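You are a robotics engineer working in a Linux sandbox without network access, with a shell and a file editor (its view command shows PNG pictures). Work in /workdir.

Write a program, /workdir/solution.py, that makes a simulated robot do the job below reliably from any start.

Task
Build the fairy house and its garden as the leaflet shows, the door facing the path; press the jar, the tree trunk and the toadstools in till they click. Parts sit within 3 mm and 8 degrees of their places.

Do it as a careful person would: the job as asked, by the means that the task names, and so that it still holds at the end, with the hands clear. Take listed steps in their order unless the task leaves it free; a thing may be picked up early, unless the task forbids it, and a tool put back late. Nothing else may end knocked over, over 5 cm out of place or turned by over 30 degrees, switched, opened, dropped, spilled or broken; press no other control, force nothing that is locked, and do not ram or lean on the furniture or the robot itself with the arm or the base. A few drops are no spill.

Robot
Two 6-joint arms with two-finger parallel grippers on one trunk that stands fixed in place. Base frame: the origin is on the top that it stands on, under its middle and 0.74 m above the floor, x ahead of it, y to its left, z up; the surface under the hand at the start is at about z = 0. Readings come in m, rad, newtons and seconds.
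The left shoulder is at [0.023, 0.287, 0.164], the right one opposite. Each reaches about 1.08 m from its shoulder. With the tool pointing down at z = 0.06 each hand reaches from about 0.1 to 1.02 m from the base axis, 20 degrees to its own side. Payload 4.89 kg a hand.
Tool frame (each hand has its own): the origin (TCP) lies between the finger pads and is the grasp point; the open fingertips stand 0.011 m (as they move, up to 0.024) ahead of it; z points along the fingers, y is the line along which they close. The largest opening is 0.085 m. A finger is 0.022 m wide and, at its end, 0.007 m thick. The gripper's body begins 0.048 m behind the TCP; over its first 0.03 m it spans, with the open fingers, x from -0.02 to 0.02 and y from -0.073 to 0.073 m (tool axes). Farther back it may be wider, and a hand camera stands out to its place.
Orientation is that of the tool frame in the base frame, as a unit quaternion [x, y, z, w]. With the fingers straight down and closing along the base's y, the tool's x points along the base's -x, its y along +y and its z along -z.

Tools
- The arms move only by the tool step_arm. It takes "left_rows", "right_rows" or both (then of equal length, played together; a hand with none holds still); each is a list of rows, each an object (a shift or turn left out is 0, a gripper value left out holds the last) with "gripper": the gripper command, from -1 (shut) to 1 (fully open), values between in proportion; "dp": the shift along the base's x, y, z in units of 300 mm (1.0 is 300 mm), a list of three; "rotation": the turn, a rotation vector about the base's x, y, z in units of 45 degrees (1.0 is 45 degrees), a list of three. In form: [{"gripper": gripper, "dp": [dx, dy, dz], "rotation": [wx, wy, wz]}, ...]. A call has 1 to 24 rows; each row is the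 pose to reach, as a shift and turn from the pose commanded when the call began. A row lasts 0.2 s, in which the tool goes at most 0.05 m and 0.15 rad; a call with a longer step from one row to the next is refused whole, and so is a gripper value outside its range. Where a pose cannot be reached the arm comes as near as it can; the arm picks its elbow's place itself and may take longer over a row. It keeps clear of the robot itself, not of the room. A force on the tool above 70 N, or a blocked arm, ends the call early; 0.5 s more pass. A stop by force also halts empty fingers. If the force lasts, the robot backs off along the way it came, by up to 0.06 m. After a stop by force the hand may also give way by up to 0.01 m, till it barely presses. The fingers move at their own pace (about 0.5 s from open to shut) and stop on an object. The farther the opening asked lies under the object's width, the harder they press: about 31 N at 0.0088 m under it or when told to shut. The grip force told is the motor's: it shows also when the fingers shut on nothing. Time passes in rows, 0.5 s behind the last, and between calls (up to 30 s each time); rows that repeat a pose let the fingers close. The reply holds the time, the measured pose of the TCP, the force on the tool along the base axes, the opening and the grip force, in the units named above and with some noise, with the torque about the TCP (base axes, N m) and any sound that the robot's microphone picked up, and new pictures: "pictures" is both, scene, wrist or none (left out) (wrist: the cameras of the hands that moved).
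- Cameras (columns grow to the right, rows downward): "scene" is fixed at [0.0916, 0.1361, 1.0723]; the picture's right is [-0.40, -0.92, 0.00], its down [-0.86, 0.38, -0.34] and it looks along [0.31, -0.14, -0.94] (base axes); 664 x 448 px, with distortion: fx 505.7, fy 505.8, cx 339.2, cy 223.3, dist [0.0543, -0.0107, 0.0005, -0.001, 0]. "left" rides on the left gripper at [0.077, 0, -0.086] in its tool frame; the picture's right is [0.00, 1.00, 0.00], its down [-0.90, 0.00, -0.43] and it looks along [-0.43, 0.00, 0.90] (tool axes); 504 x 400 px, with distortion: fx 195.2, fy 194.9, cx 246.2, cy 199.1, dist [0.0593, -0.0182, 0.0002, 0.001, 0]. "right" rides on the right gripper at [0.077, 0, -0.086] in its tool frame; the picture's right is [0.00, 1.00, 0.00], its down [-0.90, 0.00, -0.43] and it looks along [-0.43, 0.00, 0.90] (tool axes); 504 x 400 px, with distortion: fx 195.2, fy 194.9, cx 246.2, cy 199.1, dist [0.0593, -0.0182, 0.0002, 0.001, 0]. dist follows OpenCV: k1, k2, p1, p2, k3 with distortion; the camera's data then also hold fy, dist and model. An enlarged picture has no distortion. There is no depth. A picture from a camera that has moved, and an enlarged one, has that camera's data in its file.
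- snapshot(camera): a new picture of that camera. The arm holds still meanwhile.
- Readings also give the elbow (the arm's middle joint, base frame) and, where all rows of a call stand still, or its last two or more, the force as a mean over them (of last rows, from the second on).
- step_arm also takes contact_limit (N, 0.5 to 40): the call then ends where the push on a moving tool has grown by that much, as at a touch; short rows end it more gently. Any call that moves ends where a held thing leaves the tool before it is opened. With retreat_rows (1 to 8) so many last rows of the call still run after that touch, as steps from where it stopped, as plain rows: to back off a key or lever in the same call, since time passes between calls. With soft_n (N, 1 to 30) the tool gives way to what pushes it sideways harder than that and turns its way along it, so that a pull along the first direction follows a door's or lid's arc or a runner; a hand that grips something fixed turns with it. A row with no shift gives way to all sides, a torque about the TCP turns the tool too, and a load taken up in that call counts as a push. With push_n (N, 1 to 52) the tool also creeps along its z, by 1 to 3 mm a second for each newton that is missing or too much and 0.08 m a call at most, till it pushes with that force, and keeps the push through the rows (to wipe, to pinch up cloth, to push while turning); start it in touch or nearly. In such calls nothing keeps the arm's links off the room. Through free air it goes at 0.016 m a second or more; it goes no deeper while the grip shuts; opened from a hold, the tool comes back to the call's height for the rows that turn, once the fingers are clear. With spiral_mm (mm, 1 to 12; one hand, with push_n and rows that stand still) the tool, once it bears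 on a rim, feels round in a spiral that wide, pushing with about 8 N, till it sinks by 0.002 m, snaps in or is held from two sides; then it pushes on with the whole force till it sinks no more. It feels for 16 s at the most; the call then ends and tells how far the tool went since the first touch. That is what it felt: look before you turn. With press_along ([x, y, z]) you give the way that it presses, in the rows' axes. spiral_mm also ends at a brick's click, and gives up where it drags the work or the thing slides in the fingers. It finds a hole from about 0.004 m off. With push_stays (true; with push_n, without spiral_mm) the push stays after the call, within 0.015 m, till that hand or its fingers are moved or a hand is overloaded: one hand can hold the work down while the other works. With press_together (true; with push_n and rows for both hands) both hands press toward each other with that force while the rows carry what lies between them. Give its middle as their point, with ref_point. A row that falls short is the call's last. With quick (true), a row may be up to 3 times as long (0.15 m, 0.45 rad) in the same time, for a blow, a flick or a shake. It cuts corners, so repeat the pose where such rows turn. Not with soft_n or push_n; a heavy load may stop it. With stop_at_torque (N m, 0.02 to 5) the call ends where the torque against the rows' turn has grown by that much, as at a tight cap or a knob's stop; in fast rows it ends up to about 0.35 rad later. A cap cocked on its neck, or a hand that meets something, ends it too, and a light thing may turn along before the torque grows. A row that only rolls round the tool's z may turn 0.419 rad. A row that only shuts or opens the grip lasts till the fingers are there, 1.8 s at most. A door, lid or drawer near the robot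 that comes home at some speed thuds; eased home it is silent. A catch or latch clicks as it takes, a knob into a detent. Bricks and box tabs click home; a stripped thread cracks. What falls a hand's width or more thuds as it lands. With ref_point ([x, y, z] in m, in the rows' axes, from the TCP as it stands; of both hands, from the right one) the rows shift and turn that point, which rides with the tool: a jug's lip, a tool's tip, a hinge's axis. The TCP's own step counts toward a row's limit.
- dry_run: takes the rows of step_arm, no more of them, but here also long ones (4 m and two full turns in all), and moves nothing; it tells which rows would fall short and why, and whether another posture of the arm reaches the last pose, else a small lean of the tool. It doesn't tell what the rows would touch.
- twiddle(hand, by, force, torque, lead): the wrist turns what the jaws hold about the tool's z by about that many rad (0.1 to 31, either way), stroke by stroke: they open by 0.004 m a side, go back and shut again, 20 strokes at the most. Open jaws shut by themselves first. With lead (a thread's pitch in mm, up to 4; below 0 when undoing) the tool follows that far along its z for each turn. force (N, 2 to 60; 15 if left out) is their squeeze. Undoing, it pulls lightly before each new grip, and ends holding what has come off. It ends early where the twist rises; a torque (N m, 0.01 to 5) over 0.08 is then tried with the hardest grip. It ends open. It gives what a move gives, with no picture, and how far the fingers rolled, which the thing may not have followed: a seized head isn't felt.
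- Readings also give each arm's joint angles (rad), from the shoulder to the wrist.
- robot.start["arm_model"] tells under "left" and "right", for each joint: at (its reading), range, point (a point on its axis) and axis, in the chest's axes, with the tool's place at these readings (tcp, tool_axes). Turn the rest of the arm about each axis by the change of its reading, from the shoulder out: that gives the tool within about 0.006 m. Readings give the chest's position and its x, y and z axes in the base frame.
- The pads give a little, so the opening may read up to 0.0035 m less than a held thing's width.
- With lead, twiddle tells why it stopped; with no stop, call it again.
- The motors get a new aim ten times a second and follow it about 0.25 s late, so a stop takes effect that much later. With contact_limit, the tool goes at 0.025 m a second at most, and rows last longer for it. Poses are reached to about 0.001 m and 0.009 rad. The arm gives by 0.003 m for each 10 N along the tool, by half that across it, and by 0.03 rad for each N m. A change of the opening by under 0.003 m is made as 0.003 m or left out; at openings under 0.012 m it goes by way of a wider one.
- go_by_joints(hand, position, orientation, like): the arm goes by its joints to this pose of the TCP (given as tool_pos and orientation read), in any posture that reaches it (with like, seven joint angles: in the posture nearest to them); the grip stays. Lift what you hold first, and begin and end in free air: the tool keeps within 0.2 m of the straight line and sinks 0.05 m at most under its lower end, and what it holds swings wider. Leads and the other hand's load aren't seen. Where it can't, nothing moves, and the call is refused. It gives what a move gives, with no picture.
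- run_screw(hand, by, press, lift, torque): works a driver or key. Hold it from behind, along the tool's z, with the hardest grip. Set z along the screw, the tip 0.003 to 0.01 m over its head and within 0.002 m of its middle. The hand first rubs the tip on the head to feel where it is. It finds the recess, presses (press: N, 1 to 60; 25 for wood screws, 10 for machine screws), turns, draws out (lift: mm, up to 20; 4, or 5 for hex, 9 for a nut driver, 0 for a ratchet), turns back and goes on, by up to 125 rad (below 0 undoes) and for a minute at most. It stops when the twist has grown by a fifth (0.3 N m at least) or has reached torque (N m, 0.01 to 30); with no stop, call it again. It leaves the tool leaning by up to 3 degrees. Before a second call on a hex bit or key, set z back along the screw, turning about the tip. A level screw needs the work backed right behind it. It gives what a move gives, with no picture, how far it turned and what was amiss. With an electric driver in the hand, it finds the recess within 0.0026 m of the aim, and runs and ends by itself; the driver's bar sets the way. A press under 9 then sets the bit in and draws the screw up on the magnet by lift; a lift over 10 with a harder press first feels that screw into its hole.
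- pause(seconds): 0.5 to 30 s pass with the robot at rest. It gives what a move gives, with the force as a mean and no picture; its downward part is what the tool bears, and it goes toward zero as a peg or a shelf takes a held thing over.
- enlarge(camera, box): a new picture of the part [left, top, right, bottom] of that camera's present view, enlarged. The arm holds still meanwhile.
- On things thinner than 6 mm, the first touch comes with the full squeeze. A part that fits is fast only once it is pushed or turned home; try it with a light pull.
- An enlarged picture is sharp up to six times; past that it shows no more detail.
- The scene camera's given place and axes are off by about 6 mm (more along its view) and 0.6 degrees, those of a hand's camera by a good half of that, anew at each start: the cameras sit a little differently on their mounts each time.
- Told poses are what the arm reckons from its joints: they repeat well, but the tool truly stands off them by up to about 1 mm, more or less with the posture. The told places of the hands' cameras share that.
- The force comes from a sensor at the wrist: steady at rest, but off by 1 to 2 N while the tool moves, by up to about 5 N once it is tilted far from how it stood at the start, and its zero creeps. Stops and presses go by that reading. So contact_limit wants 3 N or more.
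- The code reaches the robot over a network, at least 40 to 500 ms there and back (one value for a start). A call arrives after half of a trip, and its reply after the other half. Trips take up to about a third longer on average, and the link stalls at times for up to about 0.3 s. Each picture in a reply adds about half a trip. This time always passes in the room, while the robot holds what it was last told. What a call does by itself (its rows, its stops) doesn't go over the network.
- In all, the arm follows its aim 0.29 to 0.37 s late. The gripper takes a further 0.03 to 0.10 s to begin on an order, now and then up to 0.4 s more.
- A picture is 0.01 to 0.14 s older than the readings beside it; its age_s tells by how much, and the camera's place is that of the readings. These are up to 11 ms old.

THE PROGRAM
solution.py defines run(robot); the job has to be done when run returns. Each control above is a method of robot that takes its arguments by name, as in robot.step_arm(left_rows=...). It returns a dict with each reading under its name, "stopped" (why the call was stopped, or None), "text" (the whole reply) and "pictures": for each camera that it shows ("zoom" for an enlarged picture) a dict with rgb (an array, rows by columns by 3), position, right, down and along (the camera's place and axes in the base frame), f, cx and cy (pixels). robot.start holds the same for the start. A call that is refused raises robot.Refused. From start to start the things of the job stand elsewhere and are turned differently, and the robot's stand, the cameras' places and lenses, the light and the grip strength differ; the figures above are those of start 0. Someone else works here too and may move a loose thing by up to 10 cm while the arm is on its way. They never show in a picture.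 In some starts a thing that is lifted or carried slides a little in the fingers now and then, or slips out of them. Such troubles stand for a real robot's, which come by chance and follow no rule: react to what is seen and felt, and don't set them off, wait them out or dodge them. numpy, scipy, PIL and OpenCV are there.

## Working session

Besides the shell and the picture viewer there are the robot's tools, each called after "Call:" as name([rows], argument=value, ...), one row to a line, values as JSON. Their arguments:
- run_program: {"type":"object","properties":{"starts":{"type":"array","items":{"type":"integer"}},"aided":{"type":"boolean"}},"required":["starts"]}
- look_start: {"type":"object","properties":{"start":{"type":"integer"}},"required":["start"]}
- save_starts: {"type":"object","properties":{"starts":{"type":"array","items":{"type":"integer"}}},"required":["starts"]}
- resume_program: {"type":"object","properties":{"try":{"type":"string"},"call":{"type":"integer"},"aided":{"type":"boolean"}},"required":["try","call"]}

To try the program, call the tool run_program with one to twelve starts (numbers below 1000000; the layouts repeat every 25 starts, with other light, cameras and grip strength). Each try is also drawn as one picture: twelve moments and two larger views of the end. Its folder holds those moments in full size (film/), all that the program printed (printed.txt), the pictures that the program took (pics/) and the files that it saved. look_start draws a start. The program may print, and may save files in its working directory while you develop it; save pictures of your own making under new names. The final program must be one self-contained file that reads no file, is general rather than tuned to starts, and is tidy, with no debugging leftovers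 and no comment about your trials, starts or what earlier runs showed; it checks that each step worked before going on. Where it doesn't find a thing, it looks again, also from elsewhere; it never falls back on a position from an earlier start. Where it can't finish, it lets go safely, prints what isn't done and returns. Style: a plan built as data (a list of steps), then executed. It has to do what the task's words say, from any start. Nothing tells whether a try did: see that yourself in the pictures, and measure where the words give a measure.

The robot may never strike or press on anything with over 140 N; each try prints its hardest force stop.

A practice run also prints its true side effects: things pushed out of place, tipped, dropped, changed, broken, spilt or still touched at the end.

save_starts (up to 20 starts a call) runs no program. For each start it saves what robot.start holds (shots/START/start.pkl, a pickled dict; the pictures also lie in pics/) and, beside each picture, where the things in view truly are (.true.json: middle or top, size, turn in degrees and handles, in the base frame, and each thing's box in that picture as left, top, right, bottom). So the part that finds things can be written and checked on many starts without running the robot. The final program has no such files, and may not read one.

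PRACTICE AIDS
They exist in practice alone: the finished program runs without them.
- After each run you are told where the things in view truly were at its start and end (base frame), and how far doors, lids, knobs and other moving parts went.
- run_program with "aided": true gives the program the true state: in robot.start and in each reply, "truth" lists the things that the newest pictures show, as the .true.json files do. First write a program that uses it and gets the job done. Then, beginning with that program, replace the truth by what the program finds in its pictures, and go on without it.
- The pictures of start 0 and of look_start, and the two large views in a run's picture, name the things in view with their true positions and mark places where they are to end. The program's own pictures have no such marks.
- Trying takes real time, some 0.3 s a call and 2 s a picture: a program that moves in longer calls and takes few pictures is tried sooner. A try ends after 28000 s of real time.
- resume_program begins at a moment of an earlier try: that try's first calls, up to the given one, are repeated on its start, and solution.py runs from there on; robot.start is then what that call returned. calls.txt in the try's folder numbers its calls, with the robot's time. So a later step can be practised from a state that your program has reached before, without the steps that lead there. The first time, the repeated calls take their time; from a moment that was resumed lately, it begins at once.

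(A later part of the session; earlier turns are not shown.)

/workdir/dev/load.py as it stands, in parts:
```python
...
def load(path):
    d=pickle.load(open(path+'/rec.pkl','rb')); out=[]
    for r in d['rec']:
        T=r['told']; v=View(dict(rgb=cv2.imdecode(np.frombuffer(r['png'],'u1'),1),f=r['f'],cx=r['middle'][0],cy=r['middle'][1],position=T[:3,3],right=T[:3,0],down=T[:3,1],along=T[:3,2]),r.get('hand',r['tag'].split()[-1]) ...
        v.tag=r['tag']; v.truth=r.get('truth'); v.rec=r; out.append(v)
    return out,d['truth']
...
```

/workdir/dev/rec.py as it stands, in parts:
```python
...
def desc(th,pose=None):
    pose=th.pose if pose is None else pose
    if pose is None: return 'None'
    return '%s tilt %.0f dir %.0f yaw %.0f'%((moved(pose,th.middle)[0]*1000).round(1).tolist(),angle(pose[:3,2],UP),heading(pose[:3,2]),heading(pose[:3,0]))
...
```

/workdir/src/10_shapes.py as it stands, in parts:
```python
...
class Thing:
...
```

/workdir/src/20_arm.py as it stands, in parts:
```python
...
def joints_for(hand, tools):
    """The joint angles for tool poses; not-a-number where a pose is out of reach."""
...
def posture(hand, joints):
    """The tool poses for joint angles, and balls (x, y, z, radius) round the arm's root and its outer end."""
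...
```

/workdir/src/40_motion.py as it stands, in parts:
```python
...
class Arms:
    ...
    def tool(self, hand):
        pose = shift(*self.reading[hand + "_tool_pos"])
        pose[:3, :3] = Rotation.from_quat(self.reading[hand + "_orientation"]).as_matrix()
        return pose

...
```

Call:
run_program(starts=[0,1,5,9], aided=true)

```text
start 0: the program ran to its end; ended at 1076 s after 626 calls; force stops 0; side effects: none; picture: runs/013_start0/film.png
truly, at the start (base frame, m): garden slab middle [0.428, 0.013, 0.016], turned -91.0 degrees; small electric candle middle [0.326, 0.21, 0.037], turned -3.0 degrees; spotted roof middle [0.413, 0.331, 0.043], turned 96.0 degrees; chimney pot middle [0.263, 0.373, 0.022], turned 119.0 degrees; tree crown middle [0.301, 0.331, 0.037], turned 96.0 degrees; little bird middle [0.337, 0.281, 0.024], turned -84.0 degrees; picket fence middle [0.262, -0.221, 0.029], turned -91.0 degrees; picket fence middle [0.26, -0.315, 0.029], turned -91.0 degrees; picket fence middle [0.317, -0.222, 0.029], turned -91.0 degrees; picket fence middle [0.315, -0.316, 0.029], turned -91.0 degrees; garden arch middle [0.436, -0.272, 0.042], turned -91.0 degrees; cottage jar middle [0.444, 0.233, 0.047], turned 136.0 degrees; tree trunk middle [0.378, 0.21, 0.043], turned 96.0 degrees; toadstool middle [0.307, -0.151, 0.01], turned 124.0 degrees; toadstool middle [0.505, -0.231, 0.01], turned -46.0 degrees; toadstool middle [0.375, -0.333, 0.028], turned 89.0 degrees
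truly, at the end (base frame, m): garden slab middle [0.428, 0.013, 0.016], turned -91.0 degrees; spotted roof middle [0.459, 0.013, 0.117], turned 55.0 degrees; chimney pot middle [0.263, 0.373, 0.022], turned 119.0 degrees; tree crown middle [0.483, 0.098, 0.081], turned 58.0 degrees; little bird middle [0.485, 0.098, 0.106], turned -91.0 degrees; picket fence middle [0.262, -0.221, 0.029], turned -91.0 degrees; picket fence middle [0.26, -0.315, 0.029], turned -91.0 degrees; picket fence middle [0.317, -0.222, 0.029], turned -91.0 degrees; picket fence middle [0.315, -0.316, 0.029], turned -91.0 degrees; garden arch middle [0.436, -0.272, 0.042], turned -91.0 degrees; cottage jar middle [0.458, 0.013, 0.061], turned -93.0 degrees; tree trunk middle [0.483, 0.098, 0.047], turned 87.0 degrees; toadstool middle [0.48, -0.065, 0.032], turned 120.0 degrees; toadstool middle [0.406, -0.044, 0.032], turned -141.0 degrees; toadstool middle [0.407, 0.072, 0.032], turned 156.0 degrees; yellow t-shirt middle [0.583, 0.57, 0.032], its own corners (two of the hem, then the upper outer ends) [[0.504, 0.565, 0.001], [0.576, 0.573, 0.001], [0.632, 0.471, 0.001], [0.528, 0.647, 0.001]], the middle of its top edge [0.667, 0.546, 0.005], 21% lying open
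jar: the arm fell short of its aim; trying again
back red toadstool: the arm fell short of its aim; trying again
back red toadstool: the arm fell short of its aim; trying again
tree trunk: the arm fell short of its aim; trying again
tree trunk: the arm fell short of its aim; trying again
roof: the fingers cannot get at the roof; trying again
roof: the fingers cannot get at the roof; trying again
roof: the fingers cannot get at the roof; trying again
roof: the fingers cannot get at the roof; trying again
roof: the fingers cannot get at the roof; trying again
roof: the fingers cannot get at the roof; trying again
roof: the fingers cannot get at the roof; trying again
roof: the fingers cannot get at the roof; trying again
roof: the fingers cannot get at the roof; trying again
roof: the fingers cannot get at the roof; trying again
roof: the fingers cannot get at the roof; trying again
Stopped: the roof could not be put in its place. Not done: roof, chimney pot, left side fence, left front fence, right front fence, right side fence, arch
218 pictures, t 1075.9 cpu 182

start 1: the program ran to its end; ended at 1670 s after 849 calls; force stops 0; side effects: none; picture: runs/013_start1/film.png
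truly, at the start (base frame, m): garden slab middle [0.297, 0.136, 0.016], turned -5.0 degrees; small electric candle middle [0.193, 0.345, 0.037], turned 86.0 degrees; spotted roof middle [0.338, 0.441, 0.043], turned 86.0 degrees; chimney pot middle [0.177, 0.401, 0.022], turned 86.0 degrees; tree crown middle [0.227, 0.461, 0.037], turned 86.0 degrees; little bird middle [0.254, 0.405, 0.024], turned -94.0 degrees; picket fence middle [0.175, -0.068, 0.029], turned -90.0 degrees; picket fence middle [0.175, -0.162, 0.029], turned -90.0 degrees; picket fence middle [0.23, -0.068, 0.029], turned -90.0 degrees; picket fence middle [0.23, -0.162, 0.029], turned -90.0 degrees; garden arch middle [0.35, -0.115, 0.042], turned -90.0 degrees; cottage jar middle [0.344, 0.348, 0.057], turned -59.0 degrees; tree trunk middle [0.282, 0.328, 0.043], turned 86.0 degrees; toadstool middle [0.459, -0.111, 0.01], turned 15.0 degrees; toadstool middle [0.29, -0.115, 0.028], turned 90.0 degrees; toadstool middle [0.267, -0.281, 0.01], turned -44.0 degrees
truly, at the end (base frame, m): garden slab middle [0.297, 0.136, 0.016], turned -5.0 degrees; small electric candle middle [0.299, 0.166, 0.047], turned 16.0 degrees; spotted roof middle [0.338, 0.441, 0.043], turned 86.0 degrees; chimney pot middle [0.177, 0.401, 0.022], turned 86.0 degrees; tree crown middle [0.215, 0.197, 0.081], turned -27.0 degrees; little bird middle [0.255, 0.405, 0.024], turned -93.0 degrees; picket fence middle [0.175, -0.068, 0.029], turned -90.0 degrees; picket fence middle [0.175, -0.162, 0.029], turned -90.0 degrees; picket fence middle [0.23, -0.068, 0.029], turned -90.0 degrees; picket fence middle [0.23, -0.162, 0.029], turned -90.0 degrees; garden arch middle [0.35, -0.115, 0.042], turned -90.0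 degrees; cottage jar middle [0.299, 0.166, 0.061], turned -7.0 degrees; tree trunk middle [0.216, 0.197, 0.047], turned 42.0 degrees; toadstool middle [0.379, 0.183, 0.032], turned -51.0 degrees; toadstool middle [0.353, 0.11, 0.032], turned 113.0 degrees; toadstool middle [0.237, 0.119, 0.032], turned -77.0 degrees
candle: the fingers met something on their way to the candle; trying again
candle: the robot refused a move (row 1 steps farther than a row can; nothing moved); trying again
candle: the robot refused a move (row 1 steps farther than a row can; nothing moved); trying again
back red toadstool: the arm fell short of its aim; trying again
back red toadstool: the arm fell short of its aim; trying again
tree crown: the tree trunk is not where it was; trying again
bird: the bird has slid too far for its seat; trying again
bird: the bird has slid too far for its seat; trying again
bird: the bird has slid too far for its seat; trying again
bird: the bird has slid too far for its seat; trying again
bird: the bird has slid too far for its seat; trying again
bird: the bird has slid too far for its seat; trying again
bird: the bird has slid too far for its seat; trying again
bird: the bird has slid too far for its seat; trying again
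bird: the bird has slid too far for its seat; trying again
bird: the bird has slid too far for its seat; trying again
bird: the bird has slid too far for its seat; trying again
bird: the bird has slid too far for its seat; trying again
Stopped: the bird could not be put in its place. Not done: bird, roof, chimney pot, left side fence, left front fence, right front fence, right side fence, arch
254 pictures, t 1670.1 cpu 188

start 5: the program ran to its end; ended at 820 s after 391 calls; force stops 0; side effects: none; picture: runs/013_start5/film.png
truly, at the start (base frame, m): garden slab middle [0.427, 0.097, 0.016], turned -92.0 degrees; small electric candle middle [0.315, 0.269, 0.037], turned -151.0 degrees; spotted roof middle [0.431, 0.408, 0.043], turned 94.0 degrees; chimney pot middle [0.278, 0.344, 0.022], turned 94.0 degrees; tree crown middle [0.318, 0.411, 0.037], turned 94.0 degrees; little bird middle [0.353, 0.36, 0.024], turned -86.0 degrees; picket fence middle [0.274, -0.129, 0.029], turned -84.0 degrees; picket fence middle [0.284, -0.222, 0.029], turned -84.0 degrees; picket fence middle [0.329, -0.123, 0.029], turned -84.0 degrees; picket fence middle [0.339, -0.216, 0.029], turned -84.0 degrees; garden arch middle [0.453, -0.156, 0.042], turned -84.0 degrees; cottage jar middle [0.451, 0.317, 0.057], turned -51.0 degrees; tree trunk middle [0.393, 0.288, 0.043], turned 94.0 degrees; toadstool middle [0.386, -0.101, 0.028], turned 96.0 degrees; toadstool middle [0.393, -0.163, 0.028], turned 96.0 degrees; toadstool middle [0.4, -0.224, 0.028], turned 96.0 degrees
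truly, at the end (base frame, m): garden slab middle [0.429, 0.097, 0.016], turned -91.0 degrees; spotted roof middle [0.458, 0.098, 0.117], turned 44.0 degrees; chimney pot middle [0.278, 0.344, 0.022], turned 94.0 degrees; tree crown middle [0.485, 0.183, 0.081], turned 47.0 degrees; little bird middle [0.486, 0.184, 0.106], turned -90.0 degrees; picket fence middle [0.274, -0.129, 0.029], turned -84.0 degrees; picket fence middle [0.284, -0.222, 0.029], turned -84.0 degrees; picket fence middle [0.329, -0.123, 0.029], turned -84.0 degrees; picket fence middle [0.339, -0.216, 0.029], turned -84.0 degrees; garden arch middle [0.453, -0.156, 0.042], turned -84.0 degrees; cottage jar middle [0.459, 0.097, 0.061], turned -87.0 degrees; tree trunk middle [0.484, 0.183, 0.047], turned 86.0 degrees; toadstool middle [0.48, 0.019, 0.032], turned 105.0 degrees; toadstool middle [0.406, 0.04, 0.032], turned 119.0 degrees; toadstool middle [0.408, 0.156, 0.032], turned 135.0 degrees; fairy house leaflet middle [0.641, 0.187, 0.133], turned -91.0 degrees
front red toadstool: the arm fell short of its aim; trying again
tree trunk: the arm fell short of its aim; trying again
roof: the fingers cannot get at the roof; trying again
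roof: the fingers cannot get at the roof; trying again
roof: the fingers cannot get at the roof; trying again
roof: the fingers cannot get at the roof; trying again
roof: the fingers cannot get at the roof; trying again
roof: there is no free way for the arm; trying again
roof: there is no free way for the arm; trying again
roof: there is no free way for the arm; trying again
roof: there is no free way for the arm; trying again
roof: there is no free way for the arm; trying again
roof: there is no free way for the arm; trying again
Stopped: the roof could not be put in its place. Not done: roof, chimney pot, left side fence, left front fence, right front fence, right side fence, arch
133 pictures, t 819.3 cpu 132

start 9: the program ran to its end; ended at 1276 s after 609 calls; force stops 0; side effects: none; picture: runs/013_start9/film.png
truly, at the start (base frame, m): garden slab middle [0.365, -0.058, 0.016], turned -85.0 degrees; small electric candle middle [0.243, 0.191, 0.037], turned 87.0 degrees; spotted roof middle [0.377, 0.262, 0.043], turned 90.0 degrees; chimney pot middle [0.23, 0.089, 0.008], turned -18.0 degrees; tree crown middle [0.265, 0.273, 0.037], turned 90.0 degrees; little bird middle [0.256, 0.325, 0.017], turned 139.0 degrees; picket fence middle [0.225, -0.268, 0.029], turned -90.0 degrees; picket fence middle [0.225, -0.362, 0.029], turned -90.0 degrees; picket fence middle [0.28, -0.268, 0.029], turned -90.0 degrees; picket fence middle [0.28, -0.362, 0.029], turned -90.0 degrees; garden arch middle [0.4, -0.315, 0.042], turned -90.0 degrees; cottage jar middle [0.486, 0.17, 0.029], turned -2.0 degrees; tree trunk middle [0.33, 0.145, 0.043], turned 90.0 degrees; toadstool middle [0.54, -0.333, 0.01], turned 49.0 degrees; toadstool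 middle [0.34, -0.315, 0.028], turned 90.0 degrees; toadstool middle [0.451, -0.347, 0.01], turned -72.0 degrees
truly, at the end (base frame, m): garden slab middle [0.365, -0.058, 0.016], turned -85.0 degrees; small electric candle middle [0.394, -0.056, 0.047], turned 67.0 degrees; spotted roof middle [0.377, 0.262, 0.043], turned 90.0 degrees; chimney pot middle [0.23, 0.089, 0.008], turned -18.0 degrees; tree crown middle [0.412, 0.032, 0.081], turned 63.0 degrees; little bird middle [0.223, 0.24, 0.027], turned 152.0 degrees; picket fence middle [0.218, -0.265, 0.029], turned -91.0 degrees; picket fence middle [0.216, -0.359, 0.029], turned -91.0 degrees; picket fence middle [0.273, -0.266, 0.029], turned -91.0 degrees; picket fence middle [0.272, -0.36, 0.029], turned -90.0 degrees; garden arch middle [0.393, -0.314, 0.042], turned -91.0 degrees; cottage jar middle [0.395, -0.056, 0.061], turned -85.0 degrees; toadstool middle [0.424, -0.132, 0.032], turned -169.0 degrees; toadstool middle [0.348, -0.118, 0.032], turned 123.0 degrees; toadstool middle [0.339, -0.002, 0.032], turned -126.0 degrees; yellow t-shirt middle [0.533, 0.519, 0.032], its own corners (two of the hem, then the upper outer ends) [[0.454, 0.515, 0.001], [0.526, 0.523, 0.001], [0.582, 0.421, 0.001], [0.478, 0.596, 0.001]], the middle of its top edge [0.617, 0.496, 0.005], 21% lying open
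jar: the arm fell short of its aim; trying again
jar: the arm fell short of its aim; trying again
yellow toadstool: the yellow toadstool has slid too far for its seat; trying again
bird: the fingers did not close on the bird as planned; trying again
Stopped: the bird could not be put in its place. Not done: bird, roof, chimney pot, left side fence, left front fence, right front fence, right side fence, arch
164 pictures, t 1275.8 cpu 212
```

```bash
cd /workdir; grep -v hunch runs/013_start0/log.txt | cut -c1-200 | grep -v mapped | head -120
```

```text
  36.0 calibrate left 4 sup 0.92 [4.2, 4.0, -0.2, 0.0, 0.1, 0.0] [428.9, 13.2, 16.0] tilt 0 dir -1 yaw -91 | err [0.9, 0.2, -0.0] true tilt 0 yaw -91.0
  62.3 calibrate right 4 sup 0.93 [-1.2, 1.5, -3.2, 0.4, 0.1, -0.1] [428.8, 14.0, 16.0] tilt 0 dir 36 yaw -90 | err [0.8, 1.0, -0.0] true tilt 0 yaw -91.0
 120.7 examine candle pic 22 0.91 [326.6, 210.1, 36.9] tilt 0 dir -71 yaw 0 True | err [0.6, 0.1, -0.1] true tilt 0 yaw -3.0
 120.7 PLAN candle #49 left cost 0.1 w 36 exact open 50/50 lean 0/0 to [458.8, 13.7, 47.2] tilt 0 dir 36 yaw -15
 129.3 track candle pic 23 sup 1.00 moved [0.1, -0.2, 0.0] | err [0.7, -0.1, -0.1] true tilt 0 yaw -3.0
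 133.7   lower short -0.0
 135.5   holding 35.1
 142.0 in_hand candle pic 24 sup 0.89 foot moved [-0.2, 0.3, 0.9] rot [-0.2, 1.2, -0.0] | err [1.4, -0.7, -0.5] true tilt 0 yaw -19.0
 142.0 track slab pic 25 sup 0.80 moved [0.0, -0.7, 0.1] | err [0.8, 0.3, 0.1] true tilt 0 yaw -91.0
 146.5   lower short 0.2
 155.6 examine candle pic 27 0.75 [458.1, 13.0, 47.1] tilt 0 dir -170 yaw -17 True | err [0.1, -0.0, 0.1] true tilt 0 yaw -19.0
 155.6 BUILT candle [-0.7, 0.1, -0.2] 0.0 cpu 79
 166.5 examine jar pic 30 0.48 [424.4, 211.8, 46.8] tilt 92 dir -43 yaw -132 False | err [-0.6, -0.2, -0.2] true tilt 91 yaw -133.0
 166.5 PLAN jar #77 left cost 2.7 w 58 exact open 72/72 lean 47/45 to [195.0, -46.7, 39.0] tilt 0 dir 0 yaw 120
 175.8 track jar pic 31 sup 0.73 moved [1.0, -0.6, 0.0] | err [0.4, -0.8, -0.1] true tilt 91 yaw -133.0
 181.2   lower short -0.2
 183.0   holding 56.7
 192.2 in_hand jar pic 32 sup 0.81 foot moved [1.6, -0.2, 1.1] rot [-0.2, -1.6, -0.1] | err [0.7, 1.5, -0.3] true tilt 2 yaw 121.0
 196.0   lower short 1.3
 205.4 examine jar pic 34 0.66 [195.4, -48.1, 38.6] tilt 0 dir -97 yaw 121 True | err [0.4, -0.1, -0.4] true tilt 0 yaw 120.0
 205.4 PLAN jar #99 left cost 0.5 w 58 exact open 72/72 lean 7/7 to [458.8, 12.9, 61.1] tilt 0 dir 73 yaw -91
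 211.4 track jar pic 35 sup 0.59 moved [-0.3, -0.8, 0.0] | err [0.0, -0.8, -0.3] true tilt 0 yaw 120.0
 216.2   lower short -0.2
 218.0   holding 57.2
 227.2 in_hand jar pic 36 sup 0.85 foot moved [1.1, 0.3, -1.6] rot [-0.1, 0.5, 0.2] | err [-1.0, -0.5, 1.6] true tilt 1 yaw -91.0
 227.2 track slab pic 37 sup 0.77 moved [-0.0, -0.1, -0.0] | err [0.8, 0.2, 0.1] true tilt 0 yaw -91.0
 231.9    #113 {'contact_limit': 4.5} [457.6, 12.4, 103.1] [-0.3, -0.1, -2.0] 0.0572 in row 12 (left hand): the force on the tool changed by as much as was asked; []
 231.9   lower short 8.9
 249.7    #114 {'push_n': 26, 'spiral_mm': 3} [457.9, 13.5, 96.8] [-1.9, -5.4, 6.4] 0.0572  ['the left tool went since the first touch: [-0.0001, 0.0013, -0.0005]']
 251.5    #115 {'push_n': 26} [458.1, 12.9, 93.6] [-4.9, -5.7, 22.8] 0.0567  ['heard: snap']
 266.4 check_slab sup 0.90 [428.8, 13.3, 16.1] tilt 0 dir 72 yaw -91 | err [0.8, 0.3, 0.1] true tilt 0 yaw -91.0
 283.1 examine jar pic 46 0.61 [458.5, 13.6, 61.0] tilt 0 dir -85 yaw -94 True | err [0.5, 0.6, 0.0] true tilt 0 yaw -93.0
 283.1 BUILT jar [-0.3, 0.6, -0.0] 3.0 cpu 90
 294.1 examine yellow toadstool pic 48 0.90 [374.7, -332.1, 29.8] tilt 0 dir 2 yaw -6 True | err [-0.3, 0.9, 1.8] true tilt 0 yaw 89.0
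 294.1 PLAN yellow toadstool #142 right cost 0.2 w 26 exact open 40/40 lean 0/0 to [407.4, 71.5, 32.1] tilt 0 dir 72 yaw 59
 300.6 track yellow toadstool pic 49 sup 0.91 moved [0.7, 0.4, 0.0] | err [0.4, 1.3, 1.8] true tilt 0 yaw 89.0
 305.4   lower short 0.3
 306.6   holding 25.7
 314.3 in_hand yellow toadstool pic 50 sup 0.87 foot moved [2.2, -0.2, -0.5] rot [0.1, 1.0, -0.2] | err [-0.3, 0.4, 2.6] true tilt 1 yaw 155.0
 314.3 track slab pic 51 sup 0.84 moved [0.2, 1.0, -0.1] | err [1.1, 1.3, 0.0] true tilt 0 yaw -91.0
 318.5    #156 {'contact_limit': 4.5} [407.9, 73.7, 70.3] [0.1, 0.5, -0.1] 0.0257 in row 9 (right hand): the force on the tool changed by as much as was asked; []
 318.5   lower short 13.9
 322.6    #157 {'push_n': 26, 'spiral_mm': 3} [407.0, 74.2, 57.5] [0.1, 0.3, 1.5] 0.0257 in row 5 (right hand): it sank and bears again, or is held from two sides; th ['the right tool went since the f
 331.3 examine yellow toadstool pic 53 0.88 [406.9, 72.2, 33.7] tilt 0 dir 47 yaw 66 True | err [-0.1, 0.2, 1.7] true tilt 1 yaw 156.0
 331.3 BUILT yellow toadstool [-0.6, -0.3, 1.7] 0.0 cpu 95
 338.0 examine front red toadstool pic 55 0.73 [504.9, -228.9, 11.1] tilt 76 dir 92 yaw -176 True | err [-0.1, 2.1, 1.1] true tilt 73 yaw -46.0
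 338.0 PLAN front red toadstool #168 right cost 1.5 w 46 PINCH open 56/60 lean 20/20 to [375.0, -75.7, 32.9] tilt 76 dir 92 yaw -176
 345.5 track front red toadstool pic 56 sup 0.68 moved [0.3, -0.7, -0.0] | err [0.2, 1.4, 1.1] true tilt 73 yaw -46.0
 349.7   lower short -0.6
 350.9   holding 21.9
 360.3    #180 {'contact_limit': 4.5} [382.3, -63.3, 57.4] [0.8, 0.0, 0.1] 0.0219 in row 8 (right hand): the force on the tool changed by as much as was asked; []
 360.3   lower short 5.9
 368.2 examine front red toadstool pic 58 0.70 [362.8, -79.6, 33.2] tilt 73 dir 107 yaw -161 True | err [-0.2, 1.4, 1.2] true tilt 72 yaw -146.0
 368.2 PLAN front red toadstool #187 right cost 1.8 w 26 exact open 40/40 lean 36/37 to [406.7, -43.5, 32.0] tilt 0 dir 72 yaw 180
 374.7 track front red toadstool pic 59 sup 0.79 moved [-0.2, 0.5, 0.0] | err [-0.4, 1.9, 1.2] true tilt 72 yaw -146.0
 379.7   lower short 0.1
 380.9   holding 25.1
 387.7 in_hand front red toadstool pic 60 sup 0.90 foot moved [0.8, 0.3, 0.7] rot [-0.2, -0.3, 0.3] | err [-0.3, -1.6, 0.8] true tilt 1 yaw -141.0
 387.7 track slab pic 61 sup 0.64 moved [-0.6, 0.8, -0.2] | err [0.5, 2.1, -0.2] true tilt 0 yaw -91.0
 391.3    #201 {'contact_limit': 4.5} [405.5, -53.5, 67.6] [0.2, 0.7, 1.3] 0.0251 in row 6 (right hand): the force on the tool changed by as much as was asked; []
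 391.3   lower short 13.4
 398.3    #202 {'push_n': 26, 'spiral_mm': 3} [404.5, -56.4, 47.6] [0.8, 1.0, 1.9] 0.0248 in row 5 (right hand): it sank and bears again, or is held from two sides; th ['the right tool went since the 
 407.3 examine front red toadstool pic 63 0.79 [405.7, -42.9, 33.0] tilt 0 dir -59 yaw -177 True | err [-0.3, 1.1, 1.0] true tilt 0 yaw -141.0
 407.3 BUILT front red toadstool [-0.4, -0.1, 1.1] 0.0 cpu 104
 412.9 examine back red toadstool pic 65 0.72 [307.0, -150.6, 9.0] tilt 74 dir -15 yaw 73 True | err [-0.0, 0.4, -1.0] true tilt 73 yaw 124.0
 412.9 PLAN back red toadstool #213 right cost 1.6 w 46 PINCH open 54/60 lean 0/0 to [270.0, -74.9, 10.5] tilt 74 dir -15 yaw 73
 418.7 track back red toadstool pic 66 sup 0.85 moved [0.3, 0.6, 0.0] | err [0.2, 1.0, -1.0] true tilt 73 yaw 124.0
 423.5   lower short 0.7
 424.7   holding 32.7
 433.7    #225 {'contact_limit': 4.5} [270.9, -75.2, 32.7] [0.2, 0.5, 0.5] 0.0327 in row 8 (right hand): the force on the tool changed by as much as was asked; []
 433.7   lower short 5.2
 442.3 examine back red toadstool pic 68 0.73 [266.9, -59.9, 9.8] tilt 74 dir 11 yaw 101 True | err [-0.1, 0.1, -0.2] true tilt 72 yaw 95.0
 442.3 PLAN back red toadstool #232 right cost 2.1 w 26 exact open 40/40 lean 21/52 to [481.0, -63.2, 31.8] tilt 0 dir 95 yaw 135
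 449.5 track back red toadstool pic 69 sup 0.80 moved [0.9, 0.4, 0.0] | err [0.7, 0.5, -0.2] true tilt 72 yaw 95.0
 454.5   lower short 0.3
 455.6   holding 25.1
 463.1 in_hand back red toadstool pic 70 sup 0.88 foot moved [1.7, 0.4, -1.9] rot [0.2, -2.9, 0.3] | err [-2.7, -1.0, 1.0] true tilt 1 yaw 117.0
 464.5 in_hand back red toadstool pic 71 sup 0.95 foot moved [0.6, -0.3, -0.1] rot [0.0, -0.2, -0.5] | err [-2.4, -1.6, 0.5] true tilt 2 yaw 117.0
 464.5 track slab pic 72 sup 0.70 moved [-1.7, -0.3, -0.0] | err [-1.2, 1.9, -0.2] true tilt 0 yaw -91.0
 468.1    #248 {'contact_limit': 4.5} [473.6, -69.3, 64.2] [0.8, 0.8, 2.2] 0.0251 in row 6 (right hand): the force on the tool changed by as much as was asked; []
 468.1   lower short 13.1
 477.5    #249 {'push_n': 26, 'spiral_mm': 3} [473.0, -72.2, 47.8] [-0.9, -0.9, -3.6] 0.0248 in row 5 (right hand): the arm was blocked (forearm on something outside); th ['the right tool went since t
 478.5    #250 {'push_n': 26} [473.0, -72.2, 48.0] [-0.3, -0.4, -3.1] 0.0248 in row 3 (right hand): the arm was blocked (forearm on something outside); th ['the right forearm leant on something, up to
 479.7    #251 {} [473.2, -72.3, 49.1] [0.0, 1.2, 0.6] 0.0408  ['the right forearm leant on something, up to 67 N']
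 481.6    #252 {} [473.2, -72.0, 88.9] [-0.2, 0.5, 0.0] 0.0408  ['the right forearm leant on something, up to 56 N']
 488.4 examine back red toadstool pic 74 0.77 [481.1, -64.2, 38.8] tilt 0 dir -161 yaw 141 True | err [1.1, 0.8, 1.8] true tilt 0 yaw 120.0
 488.4 PRESS back red toadstool
 501.4   lower short -0.4
 503.1    #263 {'push_n': 36} [482.2, -64.0, 76.6] [-4.6, -2.3, 33.2] 0.0  ['heard: snap']
 504.8   ! press_home the arm fell short of its aim
 515.2 check_slab sup 0.75 [428.9, 14.1, 15.8] tilt 0 dir 129 yaw -90 | err [0.9, 1.1, -0.2] true tilt 0 yaw -91.0
 530.2 examine back red toadstool pic 82 0.81 [481.1, -63.7, 34.3] tilt 0 dir -43 yaw 140 True | err [0.1, 1.3, 2.3] true tilt 0 yaw 120.0
 530.2 PRESS back red toadstool
 539.4   lower short -0.8
 541.1    #286 {'push_n': 36} [482.4, -62.9, 76.8] [-6.0, -1.0, 35.6] 0.0  []
 542.6   ! press_home the arm fell short of its aim
 553.1 check_slab sup 0.75 [428.9, 14.0, 15.8] tilt 0 dir 167 yaw -90 | err [0.9, 1.0, -0.2] true tilt 0 yaw -91.0
 567.9 examine back red toadstool pic 90 0.83 [480.8, -64.1, 33.4] tilt 0 dir -26 yaw 139 True | err [-0.2, 0.9, 1.4] true tilt 0 yaw 120.0
 567.9 BUILT back red toadstool [-0.5, 0.3, 1.6] 0.0 cpu 117
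 578.4 examine tree trunk pic 92 0.71 [378.7, 210.3, 43.3] tilt 0 dir 174 yaw -6 True | err [0.7, 0.3, 0.3] true tilt 0 yaw 96.0
 578.4 PLAN tree trunk #310 left cost 0.1 w 14 exact open 28/28 lean 0/0 to [483.5, 99.6, 46.3] tilt 0 dir 167 yaw -15
 585.7 track tree trunk pic 93 sup 0.93 moved [0.0, 0.2, 0.0] | err [0.8, 0.4, 0.3] true tilt 0 yaw 96.0
 591.0   lower short 0.8
 592.2   holding 14.0
 595.6 in_hand tree trunk pic 94 sup 0.98 foot moved [0.3, 0.3, 0.9] rot [-0.2, -0.4, 0.0] | err [0.1, -0.4, 0.9] true tilt 1 yaw 87.0
 595.6 track slab pic 95 sup 0.91 moved [0.2, -1.0, 0.0] | err [1.1, -0.0, -0.2] true tilt 0 yaw -91.0
 599.7    #322 {'contact_limit': 4.5} [485.0, 97.8, 78.8] [0.1, -0.7, -2.6] 0.014 in row 8 (left hand): the force on the tool changed by as much as was asked;  []
 599.7   lower short 8.2
 617.3    #323 {'push_n': 26, 'spiral_mm': 3} [487.3, 97.2, 73.3] [0.4, 3.3, 6.6] 0.0143  ['the left tool went since the first touch: [0.0016, -0.0006, -0.0041]']
 619.1    #324 {'push_n': 26} [488.5, 96.1, 69.4] [-2.1, 3.2, 20.6] 0.0143  []
 633.0 check_slab sup 0.90 [429.0, 13.2, 15.8] tilt 0 dir 154 yaw -91 | err [1.0, 0.2, -0.2] true tilt 0 yaw -91.0
 648.5 examine tree trunk pic 103 0.71 [484.5, 97.5, 51.1] tilt 0 dir -55 yaw -14 True | err [0.5, 0.5, 0.1] true tilt 2 yaw 87.0
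 648.5 PRESS tree trunk
 658.8    #347 {'contact_limit': 4.5} [484.8, 97.0, 110.5] [0.1, -0.3, 0.4] 0.0 in row 9 (left hand): the force on the tool changed by as much as was asked;  []
 658.8   lower short 1.1
 660.7    #348 {'push_n': 36} [487.5, 95.1, 108.3] [-0.4, -1.8, 34.5] 0.0  []
 662.1    #349 {} [484.4, 97.2, 115.0] [0.0, -1.2, -1.0] 0.0  ['heard: snap']
 662.1   ! press_home the arm fell short of its aim
 672.3 check_slab sup 0.90 [429.0, 13.2, 15.8] tilt 0 dir 142 yaw -91 | err [1.0, 0.2, -0.2] true tilt 0 yaw -91.0
 688.2 examine tree trunk pic 111 0.73 [484.5, 98.0, 46.7] tilt 0 dir -47 yaw -13 True | err [0.5, -0.0, -0.3] true tilt 2 yaw 87.0
```

View /workdir/runs/013_start0/film.png

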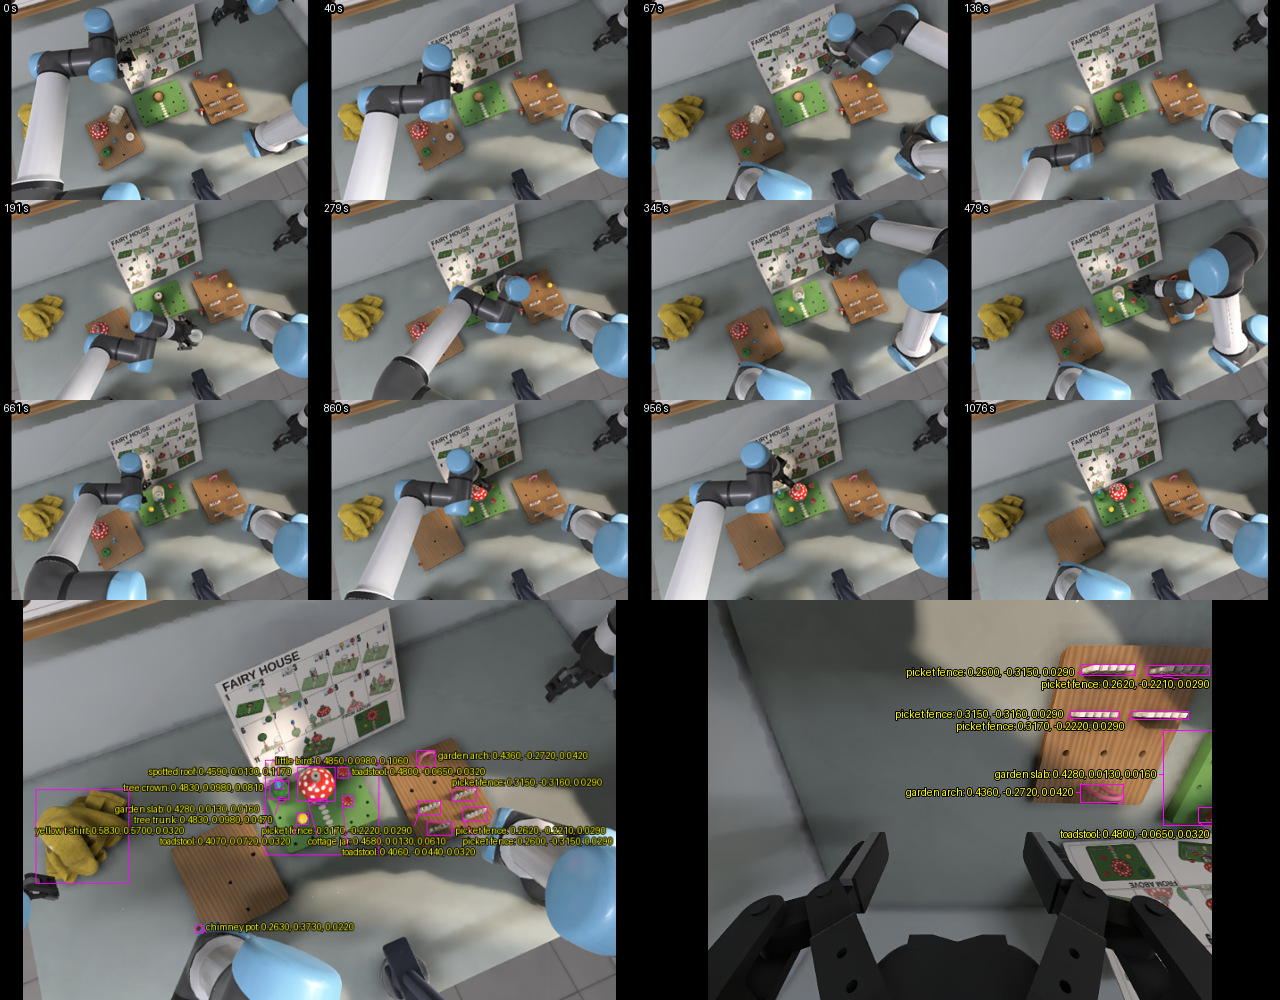

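```bash
cd /workdir; ls -la --time-style=full-iso runs/013_start*/log.txt runs/013_start0/film; grep -h "leant\|blocked" runs/013_start*/log.txt | cut -c1-250; grep -v hunch runs/013_start0/log.txt | cut -c1-200 | grep -v mapped | sed -n 121,165p; cat > dev/t2.py <<'EOF'
from load import *
V,_=load('/workdir/runs/013_start0')
v=V[71]; T=v.tool.copy(); T[:3,3]=[.473,-.0722,.048]
j=joints_for('right',T[None]); print(j.round(2)); _,root,end=posture('right',j); print(end[0].round(3)); 
for n,k,p in v.rec['things']:
    if p is not None: print(n,desc(Thing(n,k,p)))
EOF
cd dev; python3 t2.py
```

```text
-rw-r--r-- 1 agent agent 20776 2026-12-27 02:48:04.757456964 +0000 runs/013_start0/log.txt
-rw-r--r-- 1 agent agent 27642 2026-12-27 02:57:30.473431558 +0000 runs/013_start1/log.txt
-rw-r--r-- 1 agent agent 15789 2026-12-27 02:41:50.069473791 +0000 runs/013_start5/log.txt
-rw-r--r-- 1 agent agent 23769 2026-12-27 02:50:26.344106185 +0000 runs/013_start9/log.txt

runs/013_start0/film:
total 3040
drwxr-xr-x 2 agent agent   4096 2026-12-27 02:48:53.557454772 +0000 .
drwxr-xr-x 4 agent agent   4096 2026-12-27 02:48:53.661454768 +0000 ..
-rw-r--r-- 1 agent agent 271334 1970-01-01 00:00:00.000000000 +0000 00_0s.png
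-rw-r--r-- 1 agent agent 248973 1970-01-01 00:00:00.000000000 +0000 01_40s.png
-rw-r--r-- 1 agent agent 262472 1970-01-01 00:00:00.000000000 +0000 02_67s.png
-rw-r--r-- 1 agent agent 249321 1970-01-01 00:00:00.000000000 +0000 03_136s.png
-rw-r--r-- 1 agent agent 252558 1970-01-01 00:00:00.000000000 +0000 04_191s.png
-rw-r--r-- 1 agent agent 247316 1970-01-01 00:00:00.000000000 +0000 05_279s.png
-rw-r--r-- 1 agent agent 263209 1970-01-01 00:00:00.000000000 +0000 06_345s.png
-rw-r--r-- 1 agent agent 258245 1970-01-01 00:00:00.000000000 +0000 07_479s.png
-rw-r--r-- 1 agent agent 253198 1970-01-01 00:00:00.000000000 +0000 08_661s.png
-rw-r--r-- 1 agent agent 250853 1970-01-01 00:00:00.000000000 +0000 09_860s.png
-rw-r--r-- 1 agent agent 251218 1970-01-01 00:00:00.000000000 +0000 10_956s.png
-rw-r--r-- 1 agent agent 266678 1970-01-01 00:00:00.000000000 +0000 11_1076s.png
 477.5    #249 {'push_n': 26, 'spiral_mm': 3} [473.0, -72.2, 47.8] [-0.9, -0.9, -3.6] 0.0248 in row 5 (right hand): the arm was blocked (forearm on something outside); th ['the right tool went since the first touch: [-0.0005, -0.0027, -0.0163]', 'the
 478.5    #250 {'push_n': 26} [473.0, -72.2, 48.0] [-0.3, -0.4, -3.1] 0.0248 in row 3 (right hand): the arm was blocked (forearm on something outside); th ['the right forearm leant on something, up to 80 N']
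 479.7    #251 {} [473.2, -72.3, 49.1] [0.0, 1.2, 0.6] 0.0408  ['the right forearm leant on something, up to 67 N']
 481.6    #252 {} [473.2, -72.0, 88.9] [-0.2, 0.5, 0.0] 0.0408  ['the right forearm leant on something, up to 56 N']
 306.4    #126 {'contact_limit': 4.5} [211.9, -124.7, 62.9] [-1.6, 4.5, 0.3] 0.0568 in row 7 (left hand): the arm was blocked (forearm on something outside); the ['the left forearm leant on something, up to 78 N']
 307.8    #127 {} [212.0, -124.7, 63.0] [-1.9, 4.7, 1.3] 0.0724  ['the left forearm leant on something, up to 12 N']
 688.2 BUILT tree trunk [0.7, -0.6, 0.4] 0.0 cpu 125
 694.6 examine tree crown pic 113 0.77 [301.3, 331.0, 38.0] tilt 0 dir 98 yaw -7 True | err [0.3, 0.0, 1.0] true tilt 0 yaw 96.0
 694.6 PLAN tree crown #371 left cost 0.2 w 43 exact open 57/57 lean 0/0 to [483.8, 98.6, 80.8] tilt 0 dir 142 yaw -46
 704.2 track tree crown pic 114 sup 0.67 moved [-0.4, 0.1, 0.0] | err [-0.2, 0.1, 1.0] true tilt 0 yaw 96.0
 709.1   lower short -0.0
 710.9   holding 42.9
 715.4 in_hand tree crown pic 115 sup 0.61 foot moved [0.5, 0.1, 1.1] rot [0.1, 0.2, 0.1] | err [-0.1, 0.4, 0.2] true tilt 0 yaw 58.0
 715.4 track tree trunk pic 116 sup 0.88 moved [-0.4, 0.6, 0.0] | err [0.2, 0.5, -0.3] true tilt 2 yaw 87.0
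 720.5   lower short 1.2
 729.0 examine tree crown pic 118 0.84 [484.6, 98.2, 81.6] tilt 0 dir -44 yaw -49 True | err [-0.4, 0.2, 0.6] true tilt 1 yaw 58.0
 729.0 BUILT tree crown [0.7, -0.4, 0.8] 0.0 cpu 128
 734.6 examine bird pic 120 0.91 [337.6, 282.1, 24.7] tilt 0 dir -144 yaw -85 True | err [0.6, 1.1, 0.7] true tilt 0 yaw -84.0
 734.6 PLAN bird #395 left cost 0.7 w 16 exact open 30/30 lean 0/0 to [485.0, 98.6, 106.1] tilt 0 dir 142 yaw -91
 740.1 track bird pic 121 sup 0.89 moved [-0.6, -0.3, -0.0] | err [0.0, 0.8, 0.7] true tilt 0 yaw -84.0
 745.1   lower short 0.5
 746.3   holding 15.9
 751.5 in_hand bird pic 122 sup 0.86 foot moved [-1.9, 0.3, 1.3] rot [-0.0, -2.5, -0.2] | err [0.8, 0.6, 0.1] true tilt 0 yaw -91.0
 751.5 track tree crown pic 123 sup 0.73 moved [0.4, 0.2, 0.0] | err [-0.1, 0.4, 0.6] true tilt 1 yaw 58.0
 756.4   lower short 1.0
 766.4 examine bird pic 125 0.91 [484.9, 97.9, 106.4] tilt 0 dir -175 yaw -91 True | err [-0.1, -0.1, 0.4] true tilt 1 yaw -91.0
 766.4 BUILT bird [-0.1, -0.7, 0.3] 0.1 cpu 134
 774.2 examine roof pic 127 0.73 [413.9, 331.4, 43.1] tilt 0 dir 152 yaw 144 True | err [0.9, 0.4, 0.1] true tilt 0 yaw 96.0
 774.2 PLAN roof #419 left cost 0.2 w 21 exact open 35/35 lean 0/0 to [459.0, 12.9, 116.8] tilt 0 dir 142 yaw 104
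 783.8 track roof pic 128 sup 0.89 moved [0.1, 0.3, 0.0] | err [1.0, 0.7, 0.1] true tilt 0 yaw 96.0
 788.2   lower short -0.4
 789.4   holding 20.8
 796.6 in_hand roof pic 129 sup 0.78 foot moved [1.3, 0.2, -0.4] rot [-0.1, 2.2, -0.2] | err [1.1, 0.1, 0.5] true tilt 0 yaw 56.0
 796.6 track jar pic 130 sup 0.47 moved [0.1, 0.1, -0.0] | err [0.7, 0.5, -0.2] true tilt 0 yaw -93.0
 801.5   lower short 1.6
 809.5 examine roof pic 132 0.64 [461.1, 12.7, 68.4] tilt 180 dir -25 yaw 2 True | err [2.1, -0.3, -48.6] true tilt 0 yaw 55.0
 809.5   ! plan the fingers cannot get at the roof
 820.0 check_slab sup 0.85 [429.0, 13.3, 15.8] tilt 0 dir 149 yaw -91 | err [1.0, 0.3, -0.2] true tilt 0 yaw -91.0
 832.6 examine roof pic 140 0.63 [457.9, 12.3, 68.9] tilt 180 dir -110 yaw 1 True | err [-1.1, -0.7, -48.1] true tilt 0 yaw 55.0
 832.6   ! plan the fingers cannot get at the roof
 843.9 check_slab sup 0.80 [429.0, 13.3, 15.8] tilt 0 dir 145 yaw -91 | err [1.0, 0.3, -0.2] true tilt 0 yaw -91.0
 856.1 examine roof pic 148 0.59 [458.7, 15.1, 69.0] tilt 180 dir 96 yaw 2 True | err [-0.3, 2.1, -48.0] true tilt 0 yaw 55.0
 856.1   ! plan the fingers cannot get at the roof
 868.4 check_slab sup 0.86 [429.0, 13.1, 15.8] tilt 0 dir 152 yaw -91 | err [1.0, 0.1, -0.2] true tilt 0 yaw -91.0
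 881.0 examine roof pic 156 0.61 [458.8, 13.6, 69.1] tilt 180 dir 133 yaw 0 True | err [-0.2, 0.6, -47.9] true tilt 0 yaw 55.0
 881.0   ! plan the fingers cannot get at the roof
 892.5 check_slab sup 0.85 [429.1, 13.3, 15.8] tilt 0 dir 151 yaw -91 | err [1.1, 0.3, -0.2] true tilt 0 yaw -91.0
 904.7 examine roof pic 164 0.59 [459.0, 15.3, 68.5] tilt 180 dir 82 yaw -1 True | err [-0.0, 2.3, -48.5] true tilt 0 yaw 55.0
 904.7   ! plan the fingers cannot get at the roof
 915.6 check_slab sup 0.86 [429.1, 13.3, 15.8] tilt 0 dir 156 yaw -91 | err [1.1, 0.3, -0.2] true tilt 0 yaw -91.0
 927.9 examine roof pic 172 0.60 [458.5, 14.1, 68.8] tilt 180 dir 123 yaw 0 True | err [-0.5, 1.1, -48.2] true tilt 0 yaw 55.0
[[ 0.29  0.56  2.49  3.87  1.22 -0.31]]
[[ 0.278 -0.356  0.523  0.042]
 [ 0.281 -0.355  0.483  0.042]
 [ 0.285 -0.354  0.443  0.042]
 [ 0.288 -0.353  0.403  0.042]
 [ 0.291 -0.352  0.363  0.042]
 [ 0.295 -0.351  0.323  0.042]
 [ 0.298 -0.35   0.283  0.042]
 [ 0.301 -0.349  0.243  0.042]
 [ 0.304 -0.348  0.203  0.042]
 [ 0.308 -0.347  0.162  0.042]
 [ 0.314 -0.358  0.133  0.04 ]
 [ 0.304 -0.325  0.133  0.04 ]
 [ 0.294 -0.291  0.133  0.04 ]
 [ 0.284 -0.258  0.133  0.04 ]
 [ 0.274 -0.224  0.133  0.04 ]
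 [ 0.266 -0.219  0.125  0.04 ]
 [ 0.292 -0.212  0.154  0.04 ]
 [ 0.319 -0.204  0.183  0.04 ]
 [ 0.345 -0.196  0.212  0.04 ]
 [ 0.327 -0.208  0.218  0.04 ]
 [ 0.343 -0.193  0.199  0.04 ]
 [ 0.359 -0.179  0.181  0.04 ]
 [ 0.375 -0.164  0.162  0.04 ]
 [ 0.391 -0.149  0.144  0.04 ]
 [ 0.407 -0.134  0.125  0.04 ]
 [ 0.423 -0.119  0.106  0.04 ]
 [ 0.472 -0.149  0.093  0.02 ]
 [ 0.447 -0.122  0.093  0.02 ]
 [ 0.422 -0.095  0.093  0.02 ]
 [ 0.397 -0.068  0.093  0.02 ]
 [ 0.507 -0.109  0.048  0.015]
 [ 0.484 -0.084  0.048  0.015]
 [ 0.462 -0.06   0.048  0.015]
 [ 0.439 -0.036  0.048  0.015]
 [ 0.383 -0.156  0.047  0.025]]
slab [428.5, 15.1, 15.8] tilt 0 dir 95 yaw -90
leaflet [624.4, -69.9, 132.5] tilt 0 dir -57 yaw -85
left board [356.6, 278.7, 9.0] tilt 0 dir 179 yaw 96
right board [352.2, -269.9, 9.0] tilt 0 dir -145 yaw 89
candle [457.8, 15.0, 46.9] tilt 0 dir -170 yaw -16
jar [458.2, 15.5, 60.8] tilt 0 dir -84 yaw -93
yellow toadstool [406.3, 73.0, 33.5] tilt 0 dir 47 yaw 66
front red toadstool [405.7, -42.9, 33.0] tilt 0 dir -59 yaw -177
tree trunk [378.8, 210.2, 42.3] tilt 0 dir 128 yaw 3
tree crown [300.9, 331.3, 36.1] tilt 1 dir 124 yaw -1
bird [337.5, 281.4, 23.4] tilt 5 dir 174 yaw -82
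roof [414.1, 331.7, 42.7] tilt 0 dir 154 yaw 146
chimney pot [262.4, 372.8, 21.5] tilt 2 dir 75 yaw -3
left side fence [315.6, -316.4, 28.4] tilt 2 dir -85 yaw 89
left front fence [262.3, -221.7, 28.4] tilt 0 dir 127 yaw 89
right front fence [317.2, -222.1, 28.4] tilt 1 dir -86 yaw 89
right side fence [260.4, -315.9, 28.0] tilt 1 dir -77 yaw 89
arch [436.7, -271.1, 40.7] tilt 1 dir 109 yaw 89
```

```bash
cd /workdir; grep -l "leant" runs/013_start*/log.txt; grep -B8 -A4 "#126 " runs/013_start9/log.txt | cut -c1-220; ls runs/013_start9/film; python3 -c "
import pickle;d=pickle.load(open('shots/0/start.pkl','rb'));print(d['arm_model']['right']); print(d['text'][:1500])"
```

```text
runs/013_start0/log.txt
runs/013_start9/log.txt
 259.8   holding 57.2
 270.9   lower short 1.5
 279.5 examine jar pic 42 0.60 [510.8, 254.7, 28.6] tilt 89 dir -77 yaw 13 False | err [-0.2, -0.3, 0.6] true tilt 90 yaw 14.0
 279.5 PLAN jar #113 left cost 3.0 w 58 exact open 72/72 lean 29/60 to [210.0, -134.3, 39.0] tilt 0 dir 0 yaw -30
 286.0 track jar pic 43 sup 0.85 moved [-0.0, -0.3, 0.0] | err [-0.2, -0.6, 0.6] true tilt 90 yaw 14.0
 291.9   lower short -0.1
 294.0   holding 56.8
 302.4 in_hand jar pic 44 sup 0.97 foot moved [1.6, 0.1, -0.7] rot [0.0, 0.5, -0.0] | err [0.3, 1.7, -0.7] true tilt 1 yaw -20.0
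 306.4    #126 {'contact_limit': 4.5} [211.9, -124.7, 62.9] [-1.6, 4.5, 0.3] 0.0568 in row 7 (left hand): the arm was blocked (forearm on something outside); the ['the left forearm leant on something, up to 78 N']
 306.4   lower short 10.6
 307.8    #127 {} [212.0, -124.7, 63.0] [-1.9, 4.7, 1.3] 0.0724  ['the left forearm leant on something, up to 12 N']
 342.9 examine jar pic 49 0.66 [210.6, -136.1, 39.6] tilt 0 dir -128 yaw -20 True | err [0.6, -1.1, 0.6] true tilt 0 yaw -20.0
 342.9 PLAN jar #142 right cost 0.2 w 58 exact open 72/72 lean 0/0 to [395.0, -56.9, 61.0] tilt 0 dir 42 yaw -85
00_0s.png
01_46s.png
02_77s.png
03_157s.png
04_234s.png
05_324s.png
06_408s.png
07_568s.png
08_784s.png
09_1021s.png
10_1134s.png
11_1276s.png
{'at': [-0.13212, 0.04782, 0.0, 1.70606, 1.75423, 1.57045, -0.13265], 'range': [[-2.96706, 2.96706], [-1.65806, 1.95477], [0.0, 0.0], [0.03491, 2.86234], [-1.15192, 4.76475], [-2.96706, 2.96706], [-3.05433, 3.05433]], 'point': [[0.06, -0.42, 0.0], [0.0782, -0.2832, 0.0], [0.0782, -0.2832, 0.0], [0.081, -0.4157, 0.4246], [0.4631, -0.4665, 0.3532], [0.4799, -0.3406, 0.3532], [0.579, -0.3538, 0.2532]], 'axis': [[0.0, 0.0, 1.0], [0.1318, 0.9913, 0.0], [0.0, 0.0, 0.0], [0.1318, 0.9913, 0.0], [-0.1318, -0.9913, 0.0], [-0.9913, 0.1318, -0.0004], [0.0005, 0.0003, -1.0]], 'slides': [False, False, False, False, False, False, False], 'tcp': [0.5791, -0.3537, 0.1112], 'tool_axes': [[-1.0, -0.0006, -0.0005], [-0.0006, 1.0, 0.0003], [0.0005, 0.0003, -1.0]]}
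t: 0.0
left_tool_pos: [0.5423, 0.1449, 0.275]
left_orientation: [-0.001, 1.0, 0.0, 0.0]
left_force: [0.0, 0.0, 0.0]
left_ft_torque: [0.0, 0.0, 0.0]
left_width: 0.0853
left_gripper_force: 0.1
left_joint angles: [0.276, 0.124, 0.0, 1.621, 1.747, 1.571, 0.276]
left_elbow: [0.1091, 0.3988, 0.586]
right_tool_pos: [0.5792, -0.3534, 0.2752]
right_orientation: [-0.001, 1.0, 0.0, 0.0]
right_force: [0.0, 0.0, 0.0]
right_ft_torque: [0.0, 0.0, 0.0]
right_width: 0.0853
right_gripper_force: 0.1
right_joint angles: [-0.133, 0.047, 0.0, 1.707, 1.754, 1.571, -0.133]
right_elbow: [0.0812, -0.416, 0.5891]
chest position: [-0.0001, -0.0, 0.1641]
chest axes: [[1.0, 0.0004, 0.0], [-0.0004, 1.0, 0.0], [0.0, 0.0, 1.0]]
```

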